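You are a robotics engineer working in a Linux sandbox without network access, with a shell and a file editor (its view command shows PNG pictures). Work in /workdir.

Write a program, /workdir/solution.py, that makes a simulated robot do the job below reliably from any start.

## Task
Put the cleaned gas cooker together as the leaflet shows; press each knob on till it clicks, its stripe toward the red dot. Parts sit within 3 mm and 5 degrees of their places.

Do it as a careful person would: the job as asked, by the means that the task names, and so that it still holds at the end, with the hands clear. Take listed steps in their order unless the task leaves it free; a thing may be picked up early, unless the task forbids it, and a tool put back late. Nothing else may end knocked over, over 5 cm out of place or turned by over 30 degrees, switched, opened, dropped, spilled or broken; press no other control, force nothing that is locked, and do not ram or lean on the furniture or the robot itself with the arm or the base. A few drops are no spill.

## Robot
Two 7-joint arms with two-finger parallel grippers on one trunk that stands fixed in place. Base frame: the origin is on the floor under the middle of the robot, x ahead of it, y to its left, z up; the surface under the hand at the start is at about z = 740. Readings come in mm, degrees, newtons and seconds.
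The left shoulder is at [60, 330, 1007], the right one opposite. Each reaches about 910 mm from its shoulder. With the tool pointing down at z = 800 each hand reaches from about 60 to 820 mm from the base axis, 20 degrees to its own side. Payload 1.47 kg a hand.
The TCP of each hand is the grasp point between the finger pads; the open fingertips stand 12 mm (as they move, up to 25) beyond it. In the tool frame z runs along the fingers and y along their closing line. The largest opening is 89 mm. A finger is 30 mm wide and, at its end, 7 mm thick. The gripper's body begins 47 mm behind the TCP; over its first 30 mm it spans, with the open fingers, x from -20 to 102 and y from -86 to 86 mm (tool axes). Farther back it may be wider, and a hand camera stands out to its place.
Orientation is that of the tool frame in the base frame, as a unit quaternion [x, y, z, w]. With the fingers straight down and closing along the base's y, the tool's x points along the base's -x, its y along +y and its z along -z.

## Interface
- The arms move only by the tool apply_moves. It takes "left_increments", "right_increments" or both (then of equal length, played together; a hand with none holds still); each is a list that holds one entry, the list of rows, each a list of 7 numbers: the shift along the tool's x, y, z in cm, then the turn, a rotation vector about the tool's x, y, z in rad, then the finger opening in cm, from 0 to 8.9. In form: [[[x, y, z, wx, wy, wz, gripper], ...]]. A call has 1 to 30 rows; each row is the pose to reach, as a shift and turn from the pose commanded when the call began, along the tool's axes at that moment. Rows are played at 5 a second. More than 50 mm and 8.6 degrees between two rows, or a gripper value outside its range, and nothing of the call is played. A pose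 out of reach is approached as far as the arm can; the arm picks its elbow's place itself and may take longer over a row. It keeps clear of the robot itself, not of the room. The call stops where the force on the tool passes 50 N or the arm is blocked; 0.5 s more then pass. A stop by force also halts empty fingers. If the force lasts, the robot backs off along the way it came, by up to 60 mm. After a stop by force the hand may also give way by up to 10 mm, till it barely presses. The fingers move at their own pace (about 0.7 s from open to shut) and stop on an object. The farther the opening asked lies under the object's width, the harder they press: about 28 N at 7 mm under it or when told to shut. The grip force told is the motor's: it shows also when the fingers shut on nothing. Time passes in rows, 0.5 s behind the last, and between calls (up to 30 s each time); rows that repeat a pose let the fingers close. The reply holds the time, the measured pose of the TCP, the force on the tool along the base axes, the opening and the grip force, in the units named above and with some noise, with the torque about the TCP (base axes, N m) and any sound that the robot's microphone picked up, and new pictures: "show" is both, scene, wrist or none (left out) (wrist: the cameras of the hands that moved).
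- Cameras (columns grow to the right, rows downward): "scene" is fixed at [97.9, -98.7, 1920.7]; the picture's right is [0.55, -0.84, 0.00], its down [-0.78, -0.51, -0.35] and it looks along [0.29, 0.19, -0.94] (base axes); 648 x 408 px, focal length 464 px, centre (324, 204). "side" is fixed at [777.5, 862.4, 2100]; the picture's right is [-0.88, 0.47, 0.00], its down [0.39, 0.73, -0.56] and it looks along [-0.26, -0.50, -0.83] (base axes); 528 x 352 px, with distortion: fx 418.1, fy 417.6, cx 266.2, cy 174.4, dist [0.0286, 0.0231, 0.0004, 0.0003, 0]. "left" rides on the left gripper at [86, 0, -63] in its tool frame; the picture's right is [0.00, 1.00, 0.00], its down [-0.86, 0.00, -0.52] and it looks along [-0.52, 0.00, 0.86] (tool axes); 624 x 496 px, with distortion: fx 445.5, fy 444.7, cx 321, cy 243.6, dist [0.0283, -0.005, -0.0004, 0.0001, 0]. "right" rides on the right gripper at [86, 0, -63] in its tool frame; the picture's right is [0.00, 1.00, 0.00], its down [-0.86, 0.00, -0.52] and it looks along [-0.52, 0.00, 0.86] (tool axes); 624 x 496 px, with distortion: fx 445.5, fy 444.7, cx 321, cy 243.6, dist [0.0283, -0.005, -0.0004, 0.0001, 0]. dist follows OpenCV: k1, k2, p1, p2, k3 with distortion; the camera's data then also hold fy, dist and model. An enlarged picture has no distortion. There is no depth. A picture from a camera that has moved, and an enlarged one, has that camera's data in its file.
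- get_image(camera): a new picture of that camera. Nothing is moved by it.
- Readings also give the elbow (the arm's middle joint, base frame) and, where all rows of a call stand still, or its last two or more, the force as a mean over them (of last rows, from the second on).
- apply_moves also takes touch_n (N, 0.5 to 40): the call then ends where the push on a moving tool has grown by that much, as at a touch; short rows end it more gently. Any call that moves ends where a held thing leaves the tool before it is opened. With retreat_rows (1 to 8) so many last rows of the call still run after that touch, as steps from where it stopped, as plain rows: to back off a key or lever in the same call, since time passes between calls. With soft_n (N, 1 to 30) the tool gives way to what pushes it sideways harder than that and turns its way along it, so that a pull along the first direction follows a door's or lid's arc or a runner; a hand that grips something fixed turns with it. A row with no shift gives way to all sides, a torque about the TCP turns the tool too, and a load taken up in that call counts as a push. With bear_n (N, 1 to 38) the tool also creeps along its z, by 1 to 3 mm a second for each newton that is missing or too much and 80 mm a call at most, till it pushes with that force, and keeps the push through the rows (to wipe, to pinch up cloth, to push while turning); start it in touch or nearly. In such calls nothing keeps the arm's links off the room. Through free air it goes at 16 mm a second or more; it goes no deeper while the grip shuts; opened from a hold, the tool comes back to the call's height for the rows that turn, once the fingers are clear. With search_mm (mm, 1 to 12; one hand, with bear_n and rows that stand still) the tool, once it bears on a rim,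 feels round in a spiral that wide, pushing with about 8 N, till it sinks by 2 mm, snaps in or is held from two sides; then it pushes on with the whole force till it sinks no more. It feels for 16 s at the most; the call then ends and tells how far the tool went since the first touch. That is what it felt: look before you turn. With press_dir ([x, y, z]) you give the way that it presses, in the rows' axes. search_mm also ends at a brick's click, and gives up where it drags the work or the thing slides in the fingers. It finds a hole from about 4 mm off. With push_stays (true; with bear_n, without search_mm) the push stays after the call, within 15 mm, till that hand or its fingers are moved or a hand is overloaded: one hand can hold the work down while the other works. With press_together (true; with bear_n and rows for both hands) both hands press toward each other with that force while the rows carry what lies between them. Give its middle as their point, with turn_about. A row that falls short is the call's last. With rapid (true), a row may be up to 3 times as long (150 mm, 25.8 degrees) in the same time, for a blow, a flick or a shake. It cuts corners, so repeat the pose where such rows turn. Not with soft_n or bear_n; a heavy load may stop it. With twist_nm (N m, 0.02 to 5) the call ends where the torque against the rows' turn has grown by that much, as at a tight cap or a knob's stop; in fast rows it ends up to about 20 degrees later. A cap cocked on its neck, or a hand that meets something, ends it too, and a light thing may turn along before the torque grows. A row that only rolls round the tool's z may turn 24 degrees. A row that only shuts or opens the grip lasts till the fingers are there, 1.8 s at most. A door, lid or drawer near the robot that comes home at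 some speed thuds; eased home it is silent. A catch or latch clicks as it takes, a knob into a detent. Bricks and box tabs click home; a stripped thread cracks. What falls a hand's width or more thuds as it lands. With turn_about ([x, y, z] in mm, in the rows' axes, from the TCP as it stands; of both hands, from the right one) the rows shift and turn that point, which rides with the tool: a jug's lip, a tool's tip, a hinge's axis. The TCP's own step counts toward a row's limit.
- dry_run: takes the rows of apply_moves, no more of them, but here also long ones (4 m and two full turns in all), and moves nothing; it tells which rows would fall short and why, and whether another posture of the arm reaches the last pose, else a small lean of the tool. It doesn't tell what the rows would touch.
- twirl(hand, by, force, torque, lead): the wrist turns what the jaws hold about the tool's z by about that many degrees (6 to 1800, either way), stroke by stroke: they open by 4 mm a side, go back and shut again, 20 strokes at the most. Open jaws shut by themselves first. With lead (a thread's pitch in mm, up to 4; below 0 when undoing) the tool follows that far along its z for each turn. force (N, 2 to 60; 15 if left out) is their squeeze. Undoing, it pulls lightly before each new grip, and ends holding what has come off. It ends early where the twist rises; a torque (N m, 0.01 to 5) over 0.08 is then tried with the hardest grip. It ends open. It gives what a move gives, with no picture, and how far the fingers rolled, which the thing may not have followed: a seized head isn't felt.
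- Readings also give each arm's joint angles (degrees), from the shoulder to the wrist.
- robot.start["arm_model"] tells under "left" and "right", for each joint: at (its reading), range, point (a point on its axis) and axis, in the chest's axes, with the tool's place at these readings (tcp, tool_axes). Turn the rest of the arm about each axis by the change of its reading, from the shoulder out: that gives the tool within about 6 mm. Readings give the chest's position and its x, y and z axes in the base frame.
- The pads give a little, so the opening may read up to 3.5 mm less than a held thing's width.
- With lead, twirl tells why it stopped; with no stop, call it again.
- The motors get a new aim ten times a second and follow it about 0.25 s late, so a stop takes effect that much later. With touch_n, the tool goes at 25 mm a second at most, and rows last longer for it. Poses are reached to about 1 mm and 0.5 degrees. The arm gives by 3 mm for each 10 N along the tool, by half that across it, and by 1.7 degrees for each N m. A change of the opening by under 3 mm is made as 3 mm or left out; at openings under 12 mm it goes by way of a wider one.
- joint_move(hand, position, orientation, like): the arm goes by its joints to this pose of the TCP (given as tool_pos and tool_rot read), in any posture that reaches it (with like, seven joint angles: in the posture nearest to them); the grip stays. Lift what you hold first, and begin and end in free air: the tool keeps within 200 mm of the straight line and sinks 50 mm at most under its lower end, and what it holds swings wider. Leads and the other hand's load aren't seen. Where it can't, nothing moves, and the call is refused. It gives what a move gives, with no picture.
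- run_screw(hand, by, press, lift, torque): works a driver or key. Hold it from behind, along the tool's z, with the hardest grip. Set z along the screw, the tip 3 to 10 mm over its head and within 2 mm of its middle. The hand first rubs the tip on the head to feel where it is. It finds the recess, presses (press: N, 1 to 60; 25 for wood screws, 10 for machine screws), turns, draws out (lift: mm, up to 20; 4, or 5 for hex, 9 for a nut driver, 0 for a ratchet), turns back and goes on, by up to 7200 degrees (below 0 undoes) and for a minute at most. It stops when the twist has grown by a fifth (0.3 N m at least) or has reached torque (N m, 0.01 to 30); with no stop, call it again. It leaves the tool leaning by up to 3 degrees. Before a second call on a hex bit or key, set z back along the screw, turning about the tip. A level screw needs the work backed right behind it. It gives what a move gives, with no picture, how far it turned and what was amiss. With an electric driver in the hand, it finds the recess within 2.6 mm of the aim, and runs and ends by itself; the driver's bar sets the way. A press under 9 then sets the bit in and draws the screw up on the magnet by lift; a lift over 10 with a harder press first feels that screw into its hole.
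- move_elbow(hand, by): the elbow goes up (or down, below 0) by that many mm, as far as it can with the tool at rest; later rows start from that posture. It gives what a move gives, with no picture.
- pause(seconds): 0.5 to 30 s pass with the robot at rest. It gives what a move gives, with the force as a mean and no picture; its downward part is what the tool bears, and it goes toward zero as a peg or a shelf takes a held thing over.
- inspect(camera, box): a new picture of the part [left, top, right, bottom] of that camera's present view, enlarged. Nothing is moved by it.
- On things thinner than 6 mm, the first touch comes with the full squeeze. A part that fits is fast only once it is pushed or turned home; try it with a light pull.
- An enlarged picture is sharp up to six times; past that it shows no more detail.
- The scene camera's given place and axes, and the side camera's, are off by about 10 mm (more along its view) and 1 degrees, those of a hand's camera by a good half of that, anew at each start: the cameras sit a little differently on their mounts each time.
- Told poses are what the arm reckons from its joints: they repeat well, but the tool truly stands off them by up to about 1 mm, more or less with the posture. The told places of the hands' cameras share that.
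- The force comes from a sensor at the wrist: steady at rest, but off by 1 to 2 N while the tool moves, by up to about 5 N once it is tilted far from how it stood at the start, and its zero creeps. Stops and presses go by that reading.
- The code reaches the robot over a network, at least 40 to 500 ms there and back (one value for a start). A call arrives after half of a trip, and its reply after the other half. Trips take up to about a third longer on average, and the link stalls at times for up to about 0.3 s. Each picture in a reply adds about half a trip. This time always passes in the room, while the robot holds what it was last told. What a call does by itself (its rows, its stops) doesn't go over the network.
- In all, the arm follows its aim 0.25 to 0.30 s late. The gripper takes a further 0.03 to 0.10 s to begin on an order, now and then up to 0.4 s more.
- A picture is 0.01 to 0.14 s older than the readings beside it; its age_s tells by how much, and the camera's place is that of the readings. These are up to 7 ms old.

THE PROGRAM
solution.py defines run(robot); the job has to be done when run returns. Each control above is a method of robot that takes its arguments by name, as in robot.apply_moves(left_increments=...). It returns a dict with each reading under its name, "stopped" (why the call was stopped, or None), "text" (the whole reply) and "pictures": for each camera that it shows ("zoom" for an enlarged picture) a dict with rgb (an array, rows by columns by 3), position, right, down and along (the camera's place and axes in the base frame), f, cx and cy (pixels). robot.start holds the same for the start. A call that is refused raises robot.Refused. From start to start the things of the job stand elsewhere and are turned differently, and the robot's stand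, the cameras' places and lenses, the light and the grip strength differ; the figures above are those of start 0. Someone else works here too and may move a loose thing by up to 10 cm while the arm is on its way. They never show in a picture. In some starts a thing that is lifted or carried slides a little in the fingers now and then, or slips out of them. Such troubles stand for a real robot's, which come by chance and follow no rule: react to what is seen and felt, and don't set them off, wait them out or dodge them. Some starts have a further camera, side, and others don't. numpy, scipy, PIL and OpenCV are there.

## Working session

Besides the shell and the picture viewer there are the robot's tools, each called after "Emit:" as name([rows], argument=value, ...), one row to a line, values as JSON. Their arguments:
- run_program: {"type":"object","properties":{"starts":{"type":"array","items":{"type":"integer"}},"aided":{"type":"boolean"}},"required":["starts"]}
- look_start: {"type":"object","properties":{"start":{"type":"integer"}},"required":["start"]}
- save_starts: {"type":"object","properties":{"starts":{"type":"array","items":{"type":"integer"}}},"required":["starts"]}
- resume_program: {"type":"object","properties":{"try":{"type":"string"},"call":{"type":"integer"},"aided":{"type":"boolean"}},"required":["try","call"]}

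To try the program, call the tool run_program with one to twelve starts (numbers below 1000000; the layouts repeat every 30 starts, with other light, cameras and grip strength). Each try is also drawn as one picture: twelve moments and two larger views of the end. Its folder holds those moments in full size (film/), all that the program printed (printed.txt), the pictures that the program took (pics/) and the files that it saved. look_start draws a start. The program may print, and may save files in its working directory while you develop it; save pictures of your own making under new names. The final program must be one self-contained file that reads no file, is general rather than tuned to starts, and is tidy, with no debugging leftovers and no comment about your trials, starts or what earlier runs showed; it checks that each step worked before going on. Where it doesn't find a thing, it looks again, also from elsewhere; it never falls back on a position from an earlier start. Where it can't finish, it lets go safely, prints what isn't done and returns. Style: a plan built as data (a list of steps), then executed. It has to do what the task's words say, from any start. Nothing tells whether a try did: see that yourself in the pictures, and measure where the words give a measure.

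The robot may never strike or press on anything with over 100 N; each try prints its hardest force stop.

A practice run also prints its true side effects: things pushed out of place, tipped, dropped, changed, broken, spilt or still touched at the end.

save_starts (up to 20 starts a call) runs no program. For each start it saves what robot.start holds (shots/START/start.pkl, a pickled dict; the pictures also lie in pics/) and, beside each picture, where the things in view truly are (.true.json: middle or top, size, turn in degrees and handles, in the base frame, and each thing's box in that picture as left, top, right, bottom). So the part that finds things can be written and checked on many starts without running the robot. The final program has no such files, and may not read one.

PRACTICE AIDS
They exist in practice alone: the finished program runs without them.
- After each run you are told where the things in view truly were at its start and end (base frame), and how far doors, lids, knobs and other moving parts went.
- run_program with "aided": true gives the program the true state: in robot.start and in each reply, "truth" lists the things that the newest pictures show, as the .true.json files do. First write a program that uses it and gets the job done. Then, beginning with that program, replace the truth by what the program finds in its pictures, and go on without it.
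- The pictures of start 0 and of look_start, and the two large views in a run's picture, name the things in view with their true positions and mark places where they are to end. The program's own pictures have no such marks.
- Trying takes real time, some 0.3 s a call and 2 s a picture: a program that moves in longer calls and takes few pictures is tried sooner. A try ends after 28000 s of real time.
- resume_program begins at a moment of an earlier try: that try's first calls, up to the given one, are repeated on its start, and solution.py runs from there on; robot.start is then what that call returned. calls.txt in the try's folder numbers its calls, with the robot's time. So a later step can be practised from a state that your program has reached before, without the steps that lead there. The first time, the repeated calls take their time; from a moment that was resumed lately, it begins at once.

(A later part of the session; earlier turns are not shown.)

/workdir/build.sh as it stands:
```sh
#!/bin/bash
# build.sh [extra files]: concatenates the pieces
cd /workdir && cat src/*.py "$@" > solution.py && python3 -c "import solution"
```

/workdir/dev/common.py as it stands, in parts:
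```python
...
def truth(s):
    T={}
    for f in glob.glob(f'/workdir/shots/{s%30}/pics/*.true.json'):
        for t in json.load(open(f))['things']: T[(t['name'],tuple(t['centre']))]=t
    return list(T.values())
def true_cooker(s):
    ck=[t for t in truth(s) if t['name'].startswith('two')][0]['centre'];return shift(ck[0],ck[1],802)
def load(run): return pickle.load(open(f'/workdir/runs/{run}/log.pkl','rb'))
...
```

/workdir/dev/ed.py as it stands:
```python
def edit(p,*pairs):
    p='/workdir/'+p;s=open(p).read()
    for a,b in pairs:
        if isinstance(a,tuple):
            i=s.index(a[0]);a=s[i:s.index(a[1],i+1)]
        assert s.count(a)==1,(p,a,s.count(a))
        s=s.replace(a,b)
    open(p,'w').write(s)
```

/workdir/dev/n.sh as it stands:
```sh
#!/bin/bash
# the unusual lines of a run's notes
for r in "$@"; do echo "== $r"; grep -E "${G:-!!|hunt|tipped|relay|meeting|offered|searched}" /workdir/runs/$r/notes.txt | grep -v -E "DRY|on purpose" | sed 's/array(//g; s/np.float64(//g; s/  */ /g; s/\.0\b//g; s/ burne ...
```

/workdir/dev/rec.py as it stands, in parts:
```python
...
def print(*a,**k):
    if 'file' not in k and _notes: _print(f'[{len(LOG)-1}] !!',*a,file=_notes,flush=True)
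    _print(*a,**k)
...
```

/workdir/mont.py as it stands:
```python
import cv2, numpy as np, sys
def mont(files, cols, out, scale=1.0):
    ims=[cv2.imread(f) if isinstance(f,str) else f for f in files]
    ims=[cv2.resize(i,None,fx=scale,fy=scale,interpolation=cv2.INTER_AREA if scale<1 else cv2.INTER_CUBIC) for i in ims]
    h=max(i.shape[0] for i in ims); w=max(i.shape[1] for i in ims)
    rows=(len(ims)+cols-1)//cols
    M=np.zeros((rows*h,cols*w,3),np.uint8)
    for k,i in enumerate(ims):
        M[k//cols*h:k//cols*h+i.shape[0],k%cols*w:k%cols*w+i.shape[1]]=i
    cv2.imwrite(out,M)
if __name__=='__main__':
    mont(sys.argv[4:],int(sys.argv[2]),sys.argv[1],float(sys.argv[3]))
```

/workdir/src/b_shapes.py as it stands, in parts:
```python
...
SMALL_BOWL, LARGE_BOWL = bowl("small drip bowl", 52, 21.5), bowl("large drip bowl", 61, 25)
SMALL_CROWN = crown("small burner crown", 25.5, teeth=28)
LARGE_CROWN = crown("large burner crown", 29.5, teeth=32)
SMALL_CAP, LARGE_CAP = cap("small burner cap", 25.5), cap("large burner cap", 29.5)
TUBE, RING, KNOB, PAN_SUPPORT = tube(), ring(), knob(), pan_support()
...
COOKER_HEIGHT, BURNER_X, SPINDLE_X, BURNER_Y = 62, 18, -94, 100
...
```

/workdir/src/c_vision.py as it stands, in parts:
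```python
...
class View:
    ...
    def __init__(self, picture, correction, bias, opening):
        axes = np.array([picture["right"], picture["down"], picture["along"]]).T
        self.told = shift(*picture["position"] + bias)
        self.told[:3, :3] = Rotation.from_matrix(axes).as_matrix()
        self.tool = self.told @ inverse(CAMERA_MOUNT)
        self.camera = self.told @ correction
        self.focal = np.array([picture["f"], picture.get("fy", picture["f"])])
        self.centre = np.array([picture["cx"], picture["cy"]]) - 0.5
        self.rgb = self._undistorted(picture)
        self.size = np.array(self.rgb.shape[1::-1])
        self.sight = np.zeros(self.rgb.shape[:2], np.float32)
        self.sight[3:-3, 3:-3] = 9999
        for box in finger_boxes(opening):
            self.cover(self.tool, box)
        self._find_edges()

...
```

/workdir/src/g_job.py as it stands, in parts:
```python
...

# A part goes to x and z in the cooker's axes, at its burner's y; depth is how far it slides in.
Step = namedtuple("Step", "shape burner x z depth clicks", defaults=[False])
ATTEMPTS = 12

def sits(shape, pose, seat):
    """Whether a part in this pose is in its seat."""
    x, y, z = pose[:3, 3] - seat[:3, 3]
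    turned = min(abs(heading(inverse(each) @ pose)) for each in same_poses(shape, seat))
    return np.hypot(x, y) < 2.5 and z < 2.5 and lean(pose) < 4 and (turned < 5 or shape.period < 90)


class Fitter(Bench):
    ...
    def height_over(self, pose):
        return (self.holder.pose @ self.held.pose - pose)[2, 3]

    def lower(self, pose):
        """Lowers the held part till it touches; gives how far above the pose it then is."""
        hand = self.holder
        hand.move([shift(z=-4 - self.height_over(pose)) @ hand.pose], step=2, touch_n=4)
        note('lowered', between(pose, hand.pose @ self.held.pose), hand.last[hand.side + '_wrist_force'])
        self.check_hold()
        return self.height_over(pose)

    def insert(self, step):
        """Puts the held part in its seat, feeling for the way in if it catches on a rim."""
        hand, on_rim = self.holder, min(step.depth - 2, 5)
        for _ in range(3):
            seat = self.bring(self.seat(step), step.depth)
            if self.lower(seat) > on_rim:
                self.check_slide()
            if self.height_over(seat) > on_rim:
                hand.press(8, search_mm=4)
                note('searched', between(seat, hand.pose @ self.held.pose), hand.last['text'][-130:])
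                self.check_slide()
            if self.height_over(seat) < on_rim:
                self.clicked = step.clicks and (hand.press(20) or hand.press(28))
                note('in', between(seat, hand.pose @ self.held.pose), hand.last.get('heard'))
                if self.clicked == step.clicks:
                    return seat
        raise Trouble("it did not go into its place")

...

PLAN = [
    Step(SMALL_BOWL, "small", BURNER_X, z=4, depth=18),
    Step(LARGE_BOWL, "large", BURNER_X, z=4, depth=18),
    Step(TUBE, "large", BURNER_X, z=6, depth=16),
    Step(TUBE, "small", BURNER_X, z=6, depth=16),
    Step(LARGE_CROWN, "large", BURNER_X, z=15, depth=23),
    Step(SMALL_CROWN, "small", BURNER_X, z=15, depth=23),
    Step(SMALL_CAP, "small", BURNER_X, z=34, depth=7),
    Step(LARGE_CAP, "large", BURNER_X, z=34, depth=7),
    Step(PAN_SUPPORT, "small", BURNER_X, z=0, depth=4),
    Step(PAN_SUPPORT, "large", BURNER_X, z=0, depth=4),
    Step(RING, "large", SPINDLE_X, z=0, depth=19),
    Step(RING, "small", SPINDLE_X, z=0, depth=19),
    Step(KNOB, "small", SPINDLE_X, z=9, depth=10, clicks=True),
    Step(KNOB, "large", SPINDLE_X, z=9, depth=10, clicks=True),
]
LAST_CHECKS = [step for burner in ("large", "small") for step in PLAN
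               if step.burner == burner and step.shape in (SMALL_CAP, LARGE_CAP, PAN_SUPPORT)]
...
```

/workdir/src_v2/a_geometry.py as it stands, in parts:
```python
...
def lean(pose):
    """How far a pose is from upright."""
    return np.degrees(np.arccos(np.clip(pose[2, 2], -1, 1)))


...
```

View /workdir/v/a.png

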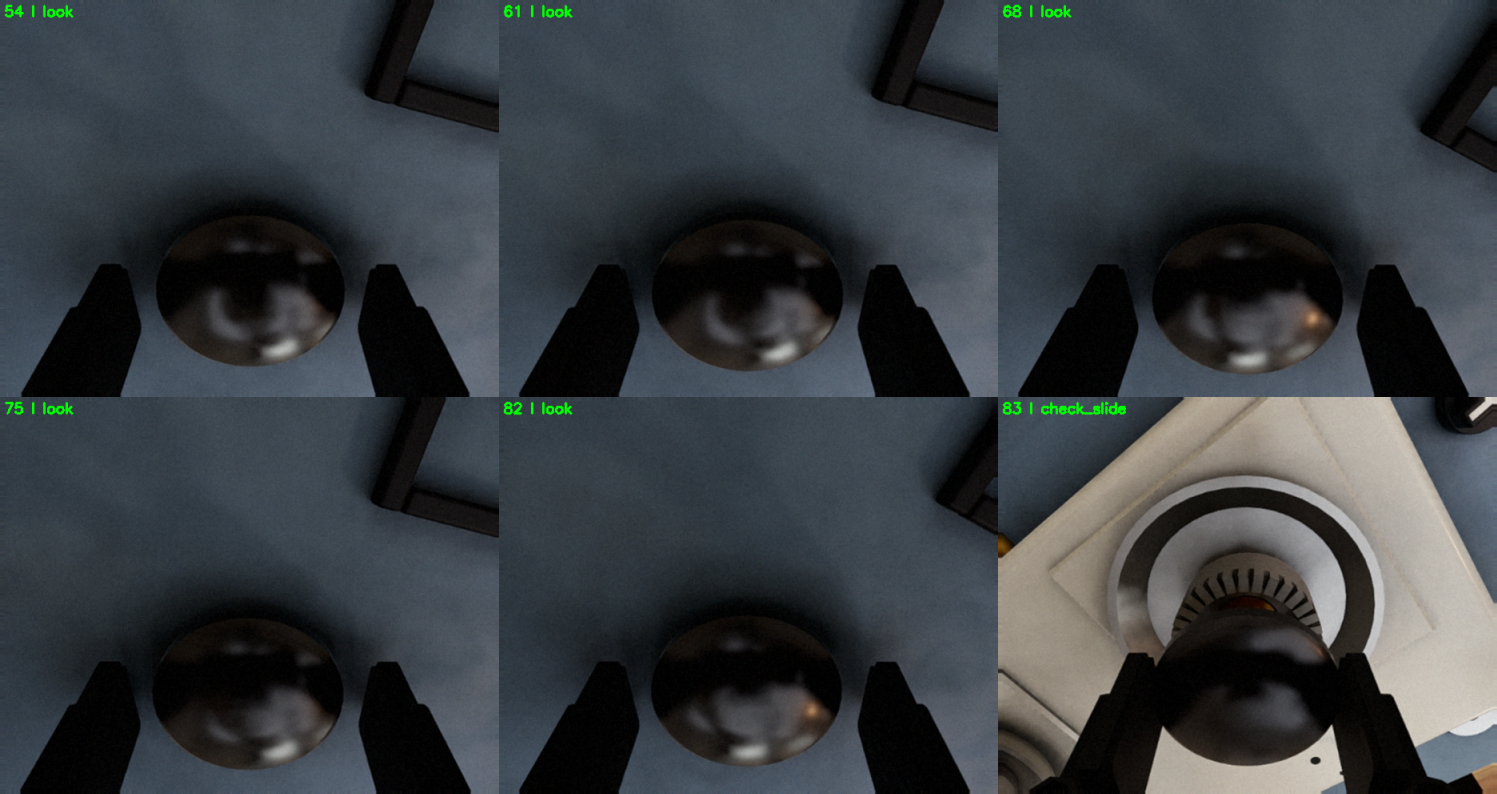

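```bash
cd /workdir/dev && python3 - <<'E'
from ed import edit
edit('src/g_job.py',
(('# A part goes to x and z','ATTEMPTS = 12'),'''# A part goes to x and z in the cooker's axes, at its burner's y. depth is how far it slides in,
# and slack how far above its seat it may come to a stop without having caught on a rim.
Step = namedtuple("Step", "shape burner x z depth slack clicks", defaults=[False])
'''),
('''    return np.hypot(x, y) < 2.5 and z < 2.5 and lean(pose) < 4 and (turned < 5 or shape.period < 90)
''','''    rise = z + shape.radius * np.sin(np.radians(lean(pose)))
    return max(np.hypot(x, y), rise) < 2.5 and lean(pose) < 4 and (turned < 4.5 or shape.period < 90)
'''),
('''        hand, on_rim = self.holder, min(step.depth - 2, 5)
''','''        hand = self.holder
'''),
("self.lower(seat) > on_rim","self.lower(seat) > step.slack"),
("self.height_over(seat) > on_rim","self.height_over(seat) > step.slack"),
("self.height_over(seat) < on_rim","self.height_over(seat) < min(step.depth - 2, 5)"),
(('PLAN = [','LAST_CHECKS'),'''PLAN = [
    Step(SMALL_BOWL, "small", BURNER_X, z=4, depth=18, slack=2),
    Step(LARGE_BOWL, "large", BURNER_X, z=4, depth=18, slack=2),
    Step(TUBE, "large", BURNER_X, z=6, depth=16, slack=4),
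    Step(TUBE, "small", BURNER_X, z=6, depth=16, slack=4),
    Step(LARGE_CROWN, "large", BURNER_X, z=15, depth=23, slack=1.5),
    Step(SMALL_CROWN, "small", BURNER_X, z=15, depth=23, slack=1.5),
    Step(SMALL_CAP, "small", BURNER_X, z=34, depth=7, slack=5),
    Step(LARGE_CAP, "large", BURNER_X, z=34, depth=7, slack=5),
    Step(PAN_SUPPORT, "small", BURNER_X, z=0, depth=4, slack=2),
    Step(PAN_SUPPORT, "large", BURNER_X, z=0, depth=4, slack=2),
    Step(RING, "large", SPINDLE_X, z=0, depth=19, slack=4),
    Step(RING, "small", SPINDLE_X, z=0, depth=19, slack=4),
    Step(KNOB, "small", SPINDLE_X, z=9, depth=10, slack=4, clicks=True),
    Step(KNOB, "large", SPINDLE_X, z=9, depth=10, slack=4, clicks=True),
]
'''))
E
cd /workdir && ./build.sh dev/rec.py
```

```text
(no output)
```

Emit:
run_program(starts=[18,30,31,32,33,34,35,36], aided=true)

```text
start 18: the program ran to its end; ended at 966 s after 430 calls; force stops 0; side effects: none; picture: runs/020_start18/film.png
truly, at the start (base frame, mm): small drip bowl middle [465.0, 399.0, 747.0], turned -16.0 degrees; brass mixing tube middle [315.0, 299.0, 756.0], turned -75.0 degrees; small burner crown middle [284.0, -427.0, 753.0], turned 101.0 degrees; small burner cap middle [456.0, -442.0, 748.0], turned 4.0 degrees; pan support middle [703.0, 412.0, 770.0], turned 131.0 degrees; chrome knob ring middle [279.0, 203.0, 744.0], turned -125.0 degrees; large drip bowl middle [452.0, -233.0, 747.0], turned -88.0 degrees; brass mixing tube middle [303.0, -178.0, 756.0], turned -72.0 degrees; large burner crown middle [548.0, 525.0, 753.0], turned -95.0 degrees; large burner cap middle [325.0, 481.0, 748.0], turned -134.0 degrees; pan support middle [632.0, -293.0, 770.0], turned -92.0 degrees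; chrome knob ring middle [323.0, -73.0, 744.0], turned 150.0 degrees; gas knob middle [333.0, 61.0, 753.0], turned -114.0 degrees; gas knob middle [282.0, -1.0, 753.0], turned -19.0 degrees; two-ring gas cooker middle [505.0, 50.0, 782.0], turned -90.0 degrees; gas cooker leaflet middle [803.0, 37.0, 873.0], turned -88.0 degrees
truly, at the end (base frame, mm): small drip bowl middle [523.0, 151.0, 813.0], turned -77.0 degrees; brass mixing tube middle [522.0, 151.0, 824.0], turned -87.0 degrees; small burner crown middle [523.0, 151.0, 830.0], turned 180.0 degrees; small burner cap middle [523.0, 150.0, 844.0], turned 64.0 degrees; pan support middle [522.0, 150.0, 832.0], turned 180.0 degrees; chrome knob ring middle [411.0, 150.0, 806.0], turned -101.0 degrees; large drip bowl middle [523.0, -48.0, 813.0], turned -67.0 degrees; brass mixing tube middle [523.0, -49.0, 824.0], turned -71.0 degrees; large burner crown middle [523.0, -49.0, 830.0], turned -158.0 degrees; large burner cap middle [523.0, -50.0, 844.0], turned 166.0 degrees; pan support middle [523.0, -49.0, 832.0], turned -90.0 degrees; chrome knob ring middle [411.0, -49.0, 806.0], turned 161.0 degrees; gas knob middle [411.0, 150.0, 824.0], turned -90.0 degrees; gas knob middle [411.0, -50.0, 824.0], turned -90.0 degrees
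small drip bowl: it is not where it was seen
cpu 117 pictures 93

start 30: the program ran to its end; ended at 1050 s after 536 calls; force stops 0; side effects: none; picture: runs/020_start30/film.png
truly, at the start (base frame, mm): small drip bowl middle [495.0, 347.0, 747.0], turned -126.0 degrees; brass mixing tube middle [382.0, 255.0, 756.0], turned 70.0 degrees; small burner crown middle [542.0, -425.0, 753.0], turned 146.0 degrees; small burner cap middle [381.0, -400.0, 748.0], turned -67.0 degrees; pan support middle [738.0, 374.0, 770.0], turned 72.0 degrees; chrome knob ring middle [371.0, 144.0, 744.0], turned -14.0 degrees; large drip bowl middle [420.0, -262.0, 747.0], turned -128.0 degrees; brass mixing tube middle [348.0, -127.0, 756.0], turned 137.0 degrees; large burner crown middle [478.0, 570.0, 753.0], turned 82.0 degrees; large burner cap middle [391.0, 613.0, 748.0], turned 156.0 degrees; pan support middle [702.0, -338.0, 770.0], turned -28.0 degrees; chrome knob ring middle [370.0, -68.0, 744.0], turned -90.0 degrees; gas knob middle [374.0, 80.0, 753.0], turned -1.0 degrees; gas knob middle [368.0, -5.0, 753.0], turned 7.0 degrees; two-ring gas cooker middle [555.0, 50.0, 782.0], turned -90.0 degrees
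truly, at the end (base frame, mm): small drip bowl middle [573.0, 150.0, 813.0], turned -162.0 degrees; brass mixing tube middle [573.0, 150.0, 824.0], turned -98.0 degrees; small burner crown middle [573.0, 150.0, 830.0], turned -167.0 degrees; small burner cap middle [573.0, 150.0, 844.0], turned -7.0 degrees; pan support middle [572.0, 150.0, 832.0], turned 90.0 degrees; chrome knob ring middle [461.0, 150.0, 806.0], turned 94.0 degrees; large drip bowl middle [573.0, -50.0, 813.0], turned -103.0 degrees; brass mixing tube middle [573.0, -49.0, 824.0], turned 141.0 degrees; large burner crown middle [573.0, -50.0, 830.0], turned 22.0 degrees; large burner cap middle [573.0, -50.0, 844.0], turned 83.0 degrees; pan support middle [572.0, -50.0, 832.0], turned 0.0 degrees; chrome knob ring middle [461.0, -50.0, 806.0], turned 131.0 degrees; gas knob middle [461.0, 150.0, 824.0], turned -90.0 degrees; gas knob middle [461.0, -50.0, 824.0], turned -90.0 degrees
mixing tube: it is not where it was seen
mixing tube: stopped in row 5 (left hand): the held thing left the tool; the commanded pose is now the measured one
knob ring: stopped in row 8 (right hand): the held thing left the tool; the commanded pose is now the measured one
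cpu 181 pictures 108

start 31: the program ran to its end; ended at 971 s after 469 calls; force stops 0; side effects: none; picture: runs/020_start31/film.png
truly, at the start (base frame, mm): small drip bowl middle [554.0, 423.0, 747.0], turned -124.0 degrees; brass mixing tube middle [433.0, 307.0, 756.0], turned 22.0 degrees; small burner crown middle [637.0, -416.0, 753.0], turned 170.0 degrees; small burner cap middle [416.0, -394.0, 748.0], turned -57.0 degrees; pan support middle [790.0, 427.0, 770.0], turned 104.0 degrees; chrome knob ring middle [412.0, 226.0, 744.0], turned -92.0 degrees; large drip bowl middle [465.0, -198.0, 747.0], turned -63.0 degrees; brass mixing tube middle [427.0, -80.0, 756.0], turned 105.0 degrees; large burner crown middle [553.0, 562.0, 753.0], turned -83.0 degrees; large burner cap middle [433.0, 555.0, 748.0], turned -64.0 degrees; pan support middle [753.0, -242.0, 770.0], turned -23.0 degrees; chrome knob ring middle [411.0, -13.0, 744.0], turned -85.0 degrees; gas knob middle [414.0, 146.0, 753.0], turned -174.0 degrees; gas knob middle [440.0, 90.0, 753.0], turned 1.0 degrees; two-ring gas cooker middle [605.0, 100.0, 782.0], turned -90.0 degrees
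truly, at the end (base frame, mm): small drip bowl middle [624.0, 200.0, 813.0], turned -148.0 degrees; brass mixing tube middle [624.0, 200.0, 824.0], turned 9.0 degrees; small burner crown middle [623.0, 200.0, 830.0], turned -141.0 degrees; small burner cap middle [623.0, 200.0, 844.0], turned 110.0 degrees; pan support middle [623.0, 200.0, 832.0], turned 90.0 degrees; chrome knob ring middle [511.0, 200.0, 806.0], turned -43.0 degrees; large drip bowl middle [623.0, 1.0, 813.0], turned -50.0 degrees; brass mixing tube middle [623.0, 0.0, 824.0], turned 117.0 degrees; large burner crown middle [623.0, 0.0, 830.0], turned -151.0 degrees; large burner cap middle [623.0, 0.0, 844.0], turned -136.0 degrees; pan support middle [624.0, 0.0, 832.0], turned 0.0 degrees; chrome knob ring middle [511.0, 0.0, 806.0], turned 36.0 degrees; gas knob middle [511.0, 200.0, 824.0], turned -90.0 degrees; gas knob middle [511.0, 0.0, 824.0], turned -90.0 degrees
small burner crown: it is not where it was seen
pan support: stopped in row 6 (left hand): the held thing left the tool; the commanded pose is now the measured one
cpu 354 pictures 98

start 32: the program ran to its end; ended at 814 s after 431 calls; force stops 0; side effects: none; picture: runs/020_start32/film.png
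truly, at the start (base frame, mm): small drip bowl middle [469.0, 323.0, 747.0], turned 97.0 degrees; brass mixing tube middle [356.0, -65.0, 756.0], turned -86.0 degrees; small burner crown middle [516.0, -486.0, 753.0], turned -92.0 degrees; small burner cap middle [412.0, -413.0, 748.0], turned -151.0 degrees; pan support middle [657.0, 394.0, 770.0], turned -116.0 degrees; chrome knob ring middle [352.0, 217.0, 744.0], turned 142.0 degrees; large drip bowl middle [403.0, -267.0, 747.0], turned 96.0 degrees; brass mixing tube middle [376.0, -131.0, 756.0], turned 125.0 degrees; large burner crown middle [488.0, 491.0, 753.0], turned -24.0 degrees; large burner cap middle [357.0, 584.0, 748.0], turned 132.0 degrees; pan support middle [626.0, -342.0, 770.0], turned -163.0 degrees; chrome knob ring middle [342.0, -10.0, 744.0], turned -3.0 degrees; gas knob middle [320.0, 76.0, 753.0], turned -79.0 degrees; gas knob middle [380.0, 71.0, 753.0], turned -128.0 degrees; two-ring gas cooker middle [555.0, 50.0, 782.0], turned -90.0 degrees
truly, at the end (base frame, mm): small drip bowl middle [573.0, 150.0, 813.0], turned 61.0 degrees; brass mixing tube middle [573.0, 150.0, 824.0], turned -62.0 degrees; small burner crown middle [573.0, 151.0, 830.0], turned -38.0 degrees; small burner cap middle [572.0, 150.0, 844.0], turned -90.0 degrees; pan support middle [572.0, 151.0, 832.0], turned -90.0 degrees; chrome knob ring middle [462.0, 150.0, 806.0], turned 178.0 degrees; large drip bowl middle [574.0, -49.0, 813.0], turned 120.0 degrees; brass mixing tube middle [574.0, -49.0, 824.0], turned 128.0 degrees; large burner crown middle [574.0, -50.0, 830.0], turned -79.0 degrees; large burner cap middle [575.0, -50.0, 844.0], turned 60.0 degrees; pan support middle [573.0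, -50.0, 832.0], turned -180.0 degrees; chrome knob ring middle [461.0, -50.0, 806.0], turned -111.0 degrees; gas knob middle [461.0, -50.0, 824.0], turned -90.0 degrees; gas knob middle [461.0, 150.0, 824.0], turned -90.0 degrees
large burner crown: stopped in row 8 (left hand): the held thing left the tool; the commanded pose is now the measured one
cpu 113 pictures 92

start 33: the program ran to its end; ended at 851 s after 424 calls; force stops 0; side effects: none; picture: runs/020_start33/film.png
truly, at the start (base frame, mm): small drip bowl middle [491.0, 355.0, 747.0], turned 84.0 degrees; brass mixing tube middle [444.0, 241.0, 756.0], turned -88.0 degrees; small burner crown middle [488.0, -490.0, 753.0], turned 144.0 degrees; small burner cap middle [639.0, -409.0, 748.0], turned -63.0 degrees; pan support middle [707.0, 376.0, 770.0], turned -117.0 degrees; chrome knob ring middle [450.0, 187.0, 744.0], turned -177.0 degrees; large drip bowl middle [541.0, -255.0, 747.0], turned -19.0 degrees; brass mixing tube middle [555.0, -423.0, 756.0], turned 106.0 degrees; large burner crown middle [489.0, 506.0, 753.0], turned 106.0 degrees; large burner cap middle [586.0, 529.0, 748.0], turned 172.0 degrees; pan support middle [783.0, -308.0, 770.0], turned -90.0 degrees; chrome knob ring middle [472.0, -64.0, 744.0], turned -122.0 degrees; gas knob middle [453.0, 94.0, 753.0], turned -176.0 degrees; gas knob middle [450.0, 30.0, 753.0], turned 96.0 degrees; two-ring gas cooker middle [655.0, 50.0, 782.0], turned -90.0 degrees
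truly, at the end (base frame, mm): small drip bowl middle [673.0, 150.0, 813.0], turned 47.0 degrees; brass mixing tube middle [674.0, -49.0, 824.0], turned -160.0 degrees; small burner crown middle [673.0, 151.0, 830.0], turned -154.0 degrees; small burner cap middle [674.0, 150.0, 844.0], turned 105.0 degrees; pan support middle [672.0, 151.0, 832.0], turned -90.0 degrees; chrome knob ring middle [561.0, 150.0, 806.0], turned -141.0 degrees; large drip bowl middle [674.0, -49.0, 813.0], turned 4.0 degrees; brass mixing tube middle [674.0, 151.0, 824.0], turned 154.0 degrees; large burner crown middle [674.0, -49.0, 830.0], turned 45.0 degrees; large burner cap middle [673.0, -49.0, 844.0], turned 116.0 degrees; pan support middle [674.0, -50.0, 832.0], turned -90.0 degrees; chrome knob ring middle [562.0, -50.0, 806.0], turned -135.0 degrees; gas knob middle [561.0, 150.0, 824.0], turned -90.0 degrees; gas knob middle [561.0, -50.0, 824.0], turned -90.0 degrees
cpu 119 pictures 85

start 34: the program ran to its end; ended at 899 s after 436 calls; force stops 0; side effects: none; picture: runs/020_start34/film.png
truly, at the start (base frame, mm): small drip bowl middle [438.0, 445.0, 747.0], turned 88.0 degrees; brass mixing tube middle [431.0, 346.0, 756.0], turned -107.0 degrees; small burner crown middle [500.0, -301.0, 753.0], turned 49.0 degrees; small burner cap middle [588.0, -329.0, 748.0], turned -158.0 degrees; pan support middle [681.0, 505.0, 770.0], turned 172.0 degrees; chrome knob ring middle [430.0, 258.0, 744.0], turned -105.0 degrees; large drip bowl middle [469.0, -135.0, 747.0], turned -85.0 degrees; brass mixing tube middle [382.0, -236.0, 756.0], turned 126.0 degrees; large burner crown middle [521.0, 574.0, 753.0], turned -99.0 degrees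; large burner cap middle [420.0, 630.0, 748.0], turned -51.0 degrees; pan support middle [750.0, -227.0, 770.0], turned -157.0 degrees; chrome knob ring middle [412.0, 5.0, 744.0], turned -113.0 degrees; gas knob middle [436.0, 182.0, 753.0], turned -156.0 degrees; gas knob middle [417.0, 106.0, 753.0], turned -27.0 degrees; two-ring gas cooker middle [605.0, 150.0, 782.0], turned -90.0 degrees
truly, at the end (base frame, mm): small drip bowl middle [624.0, 249.0, 813.0], turned 52.0 degrees; brass mixing tube middle [624.0, 50.0, 824.0], turned -130.0 degrees; small burner crown middle [624.0, 250.0, 830.0], turned 90.0 degrees; small burner cap middle [623.0, 250.0, 844.0], turned -2.0 degrees; pan support middle [622.0, 251.0, 832.0], turned -180.0 degrees; chrome knob ring middle [512.0, 250.0, 806.0], turned 15.0 degrees; large drip bowl middle [624.0, 50.0, 813.0], turned -85.0 degrees; brass mixing tube middle [623.0, 250.0, 824.0], turned 175.0 degrees; large burner crown middle [624.0, 50.0, 830.0], turned -147.0 degrees; large burner cap middle [624.0, 50.0, 844.0], turned -111.0 degrees; pan support middle [622.0, 51.0, 832.0], turned -180.0 degrees; chrome knob ring middle [511.0, 50.0, 806.0], turned -77.0 degrees; gas knob middle [511.0, 250.0, 824.0], turned -90.0 degrees; gas knob middle [511.0, 50.0, 824.0], turned -90.0 degrees
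cpu 120 pictures 87

start 35: the program ran to its end; ended at 771 s after 403 calls; force stops 0; side effects: none; picture: runs/020_start35/film.png
truly, at the start (base frame, mm): small drip bowl middle [373.0, 374.0, 747.0], turned -91.0 degrees; brass mixing tube middle [565.0, 301.0, 756.0], turned -174.0 degrees; small burner crown middle [415.0, -417.0, 753.0], turned -77.0 degrees; small burner cap middle [387.0, -504.0, 748.0], turned 160.0 degrees; pan support middle [724.0, 413.0, 770.0], turned -179.0 degrees; chrome knob ring middle [384.0, 92.0, 744.0], turned -89.0 degrees; large drip bowl middle [452.0, -298.0, 747.0], turned -96.0 degrees; brass mixing tube middle [679.0, -193.0, 756.0], turned 90.0 degrees; large burner crown middle [558.0, 465.0, 753.0], turned 162.0 degrees; large burner cap middle [371.0, 523.0, 748.0], turned 18.0 degrees; pan support middle [634.0, -376.0, 770.0], turned -88.0 degrees; chrome knob ring middle [370.0, -87.0, 744.0], turned -126.0 degrees; gas knob middle [349.0, -6.0, 753.0], turned -100.0 degrees; gas knob middle [360.0, 264.0, 753.0], turned -90.0 degrees; two-ring gas cooker middle [555.0, 50.0, 782.0], turned -90.0 degrees
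truly, at the end (base frame, mm): small drip bowl middle [574.0, 150.0, 813.0], turned -126.0 degrees; small burner crown middle [572.0, 150.0, 830.0], turned -26.0 degrees; small burner cap middle [572.0, 150.0, 844.0], turned -128.0 degrees; pan support middle [573.0, 150.0, 832.0], turned -180.0 degrees; chrome knob ring middle [462.0, 149.0, 806.0], turned 54.0 degrees; large drip bowl middle [574.0, -50.0, 813.0], turned -132.0 degrees; brass mixing tube middle [573.0, -50.0, 824.0], turned 37.0 degrees; large burner crown middle [573.0, -51.0, 830.0], turned 112.0 degrees; large burner cap middle [574.0, -50.0, 844.0], turned -53.0 degrees; pan support middle [572.0, -51.0, 832.0], turned -90.0 degrees; chrome knob ring middle [462.0, -50.0, 806.0], turned 100.0 degrees; gas knob middle [461.0, -50.0, 824.0], turned -90.0 degrees; gas knob middle [461.0, 150.0, 824.0], turned -90.0 degrees
cpu 102 pictures 82

start 36: the program ran to its end; ended at 855 s after 413 calls; force stops 0; side effects: none; picture: runs/020_start36/film.png
truly, at the start (base frame, mm): small drip bowl middle [350.0, 444.0, 747.0], turned 35.0 degrees; brass mixing tube middle [239.0, 285.0, 756.0], turned -56.0 degrees; small burner crown middle [319.0, -303.0, 753.0], turned 4.0 degrees; small burner cap middle [401.0, -422.0, 748.0], turned -85.0 degrees; pan support middle [601.0, 444.0, 770.0], turned 37.0 degrees; chrome knob ring middle [263.0, 218.0, 744.0], turned -102.0 degrees; large drip bowl middle [352.0, -179.0, 747.0], turned -87.0 degrees; brass mixing tube middle [241.0, -143.0, 756.0], turned 179.0 degrees; large burner crown middle [392.0, 581.0, 753.0], turned -72.0 degrees; large burner cap middle [275.0, 600.0, 748.0], turned -113.0 degrees;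 pan support middle [556.0, -263.0, 770.0], turned -123.0 degrees; chrome knob ring middle [275.0, -41.0, 744.0], turned -115.0 degrees; gas knob middle [256.0, 142.0, 753.0], turned -171.0 degrees; gas knob middle [250.0, 74.0, 753.0], turned -39.0 degrees; two-ring gas cooker middle [455.0, 100.0, 782.0], turned -90.0 degrees
truly, at the end (base frame, mm): small drip bowl middle [473.0, 201.0, 813.0], turned -1.0 degrees; brass mixing tube middle [473.0, 200.0, 824.0], turned -56.0 degrees; small burner crown middle [473.0, 201.0, 830.0], turned 52.0 degrees; small burner cap middle [472.0, 200.0, 844.0], turned -25.0 degrees; pan support middle [473.0, 200.0, 832.0], turned 0.0 degrees; chrome knob ring middle [361.0, 200.0, 806.0], turned 19.0 degrees; large drip bowl middle [473.0, 1.0, 813.0], turned -98.0 degrees; brass mixing tube middle [473.0, 1.0, 824.0], turned 168.0 degrees; large burner crown middle [474.0, 1.0, 830.0], turned -146.0 degrees; large burner cap middle [474.0, 1.0, 844.0], turned 164.0 degrees; pan support middle [472.0, 0.0, 832.0], turned -90.0 degrees; chrome knob ring middle [361.0, 0.0, 806.0], turned -103.0 degrees; gas knob middle [361.0, 200.0, 824.0], turned -90.0 degrees; gas knob middle [361.0, 0.0, 824.0], turned -90.0 degrees
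cpu 110 pictures 86
```

```bash
cd /workdir && ls runs/020_start35 | head; grep -E "tube" runs/020_start35/notes.txt | grep -E "seat1|direct"; dev/n.sh 020_start18 020_start30 020_start31 020_start32 020_start33 020_start34 020_start35 020_start36; cd dev; python3 - <<'E'
from common import *
ims=[]
for s in (0,3,8,13,16,19):
    d=pickle.load(open(f'/workdir/shots/{s}/start.pkl','rb'))
    lf=[t for t in truth(s) if 'leaflet' in t['name']]
    print(s,list(d['pictures']),lf[:1])
E
```

```text
calls.txt
film
film.png
log.pkl
notes.txt
pics
printed.txt
solution.py
[29] direct mixing tube right [ 678.4 -192.7  740.5] 0.0
[33] seat1 mixing tube share 0.71 seen 1.00 [ 0.1 -0.1 -0.5 -0.  -0.7  0. ]
[33] direct mixing tube left [564.6 300.2 740.5] 0.0
[37] seat1 mixing tube share 0.70 seen 1.00 [ 0.1  0.5 -0.7  0.1 -0.1  0. ]
== 020_start18
[23] !! small bowl: it is not where it was seen
[25] hunt small bowl [464.9 398.5 769.7] scan [[444. 492. 747.] l0 e0.78] truth [[444, 493, 747]]
[28] hunt small bowl [443.7 492.4 746.7] examine [[444. 492. 747.] l0 e0.87] truth [[444, 493, 747]]
[36] searched [ 0.2 -0.7 -0.2 -0.3 1.2 -3.5] 5.1, 0.8, -0.9]
[82] searched [ 1.6 0.9 0.6 -1.5 1.1 0.3] 1.3, 2, -0.1]
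[92] !! cpu 117 pictures 93
== 020_start30
[30] !! mixing tube: it is not where it was seen
[32] hunt mixing tube [ 348.3 -125.1 770. ] scan [[ 352. -204. 755.] l1 e0.63] truth [[382, 255, 756], [353, -205, 756]]
[35] hunt mixing tube [ 352.2 -203.9 754.6] examine [[ 352. -204. 756.] l0 e0.70] truth [[382, 255, 756], [353, -205, 756]]
[41] !! mixing tube: stopped in row 5 (left hand): the held thing left the tool; the commanded pose is now the measured one
[43] hunt mixing tube [392.7 249.6 770. ] scan [[387. 283. 753.] l104 e0.34, [387. 284. 756.] l75 e0.16] truth [[387, 282, 754], [573, -49, 824]]
[46] hunt mixing tube [386.6 283.3 753.2] examine [[387. 283. 754.] l105 e0.49, [387. 284. 754.] l71 e0.20] truth [[387, 282, 754], [573, -49, 824]]
[46] tipped mixing tube left [384.7 267.6 758.1] 105.00000000000001
[47] !! touch [ 0.1 0.6 0.1 0. -0.1 -0.1] [-0.7, -0.4, 0.6] [0.07, -0.06, 0] stopped in row 10 (left hand): the force on the tool changed by as much as was a
[49] meeting [[ 0.2 1. 0. 465.9]
[50] offered mixing tube share 0.67 seen 1.00 [ 0.3 -0. -0.9 1.1 -1.6 0. ] [27.6, 9.1, -3.9, 139.6, 107, 51.9, -106]
[81] !! knob ring: stopped in row 8 (right hand): the held thing left the tool; the commanded pose is now the measured one
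[83] hunt knob ring [389.8 -63.7 770. ] scan [[379. -67. 746.] l9 e0.34] truth [[371, 144, 744], [379, -67, 744]]
[86] hunt knob ring [379. -67.5 746.1] examine [[379. -66. 744.] l1 e0.61] truth [[371, 144, 744], [379, -67, 744]]
[107] !! cpu 181 pictures 108
== 020_start31
[42] !! small crown: it is not where it was seen
[44] hunt small crown [ 636.1 -417.1 770. ] scan [[ 584. -407. 753.] l0 e0.67] truth [[586, -406, 753]]
[47] hunt small crown [ 584.2 -406.8 752.7] examine [[ 584. -406. 753.] l0 e0.81] truth [[586, -406, 753]]
[51] relay small cap right [ 414. -395. 740.] 0
[64] !! pan support: stopped in row 6 (left hand): the held thing left the tool; the commanded pose is now the measured one
[66] hunt pan support [698.8 425.3 770. ] scan [[757. 426. 770.] l0 e0.58] truth [[758, 427, 770], [753, -242, 770]]
[69] hunt pan support [757.4 425.8 769.6] examine [[757. 426. 770.] l0 e0.47] truth [[758, 427, 770], [753, -242, 770]]
[97] !! cpu 354 pictures 98
== 020_start32
[40] !! large crown: stopped in row 8 (left hand): the held thing left the tool; the commanded pose is now the measured one
[42] hunt large crown [508.6 361.7 769.8] scan [[494. 447. 752.] l0 e0.65] truth [[494, 447, 753]]
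[45] hunt large crown [493.9 446.7 752. ] examine [[494. 446. 753.] l0 e0.80] truth [[494, 447, 753]]
[85] searched [-1.5 -0.1 0.6 -0.1 -2.8 -0.5] ch: [-2.7, -0.1, -0.2]
[91] !! cpu 113 pictures 92
== 020_start33
[45] relay small cap right [ 639.7 -409.5 740.4] 0
[84] !! cpu 119 pictures 85
== 020_start34
[45] relay small cap right [ 588.2 -328.8 740.6] 0
[80] searched [-0.2 -0.8 0.9 1.1 -1.2 0.2] ]]
[86] !! cpu 120 pictures 87
== 020_start35
[81] !! cpu 102 pictures 82
== 020_start36
[46] searched [ 0.9 -0.6 -0.5 -0.2 0.6 -0.6] ]]
[85] !! cpu 110 pictures 86
0 ['scene', 'right', 'left', 'side'] []
3 ['scene', 'right', 'left', 'side'] []
8 ['scene', 'right', 'left', 'side'] []
13 ['scene', 'right', 'left', 'side'] []
16 ['scene', 'right', 'left', 'side'] []
19 ['scene', 'right', 'left', 'side'] []
```

```bash
cd /workdir/dev && python3 - <<'E'
from common import *
ims=[]
for s in range(20):
    d=pickle.load(open(f'/workdir/shots/{s}/start.pkl','rb'))
    ck=true_cooker(s)[:3,3]
    best=None
    for name in ('scene',):
        p=d['pictures'][name]
        # leaflet plane: leaning panel behind the cooker
        u,v=np.meshgrid(np.linspace(260,-260,300),np.linspace(1,-0.1,200))
        P=np.stack([ck[0]+215+v*170,ck[1]+u,740+v*265],-1)-p['position']
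        z=P@p['along'];mx=P@p['right']/z*p['f']+p['cx'];my=P@p['down']/z*p['f']+p['cy']
        a=cv2.remap(np.ascontiguousarray(p['rgb'][...,::-1]),np.float32(mx),np.float32(my),cv2.INTER_CUBIC)
        cv2.putText(a,str(s),(5,20),0,0.6,(0,255,0),2);ims.append(a)
mont(ims,5,'/workdir/v/a.png',1.0)
E
```

```text
(no output)
```

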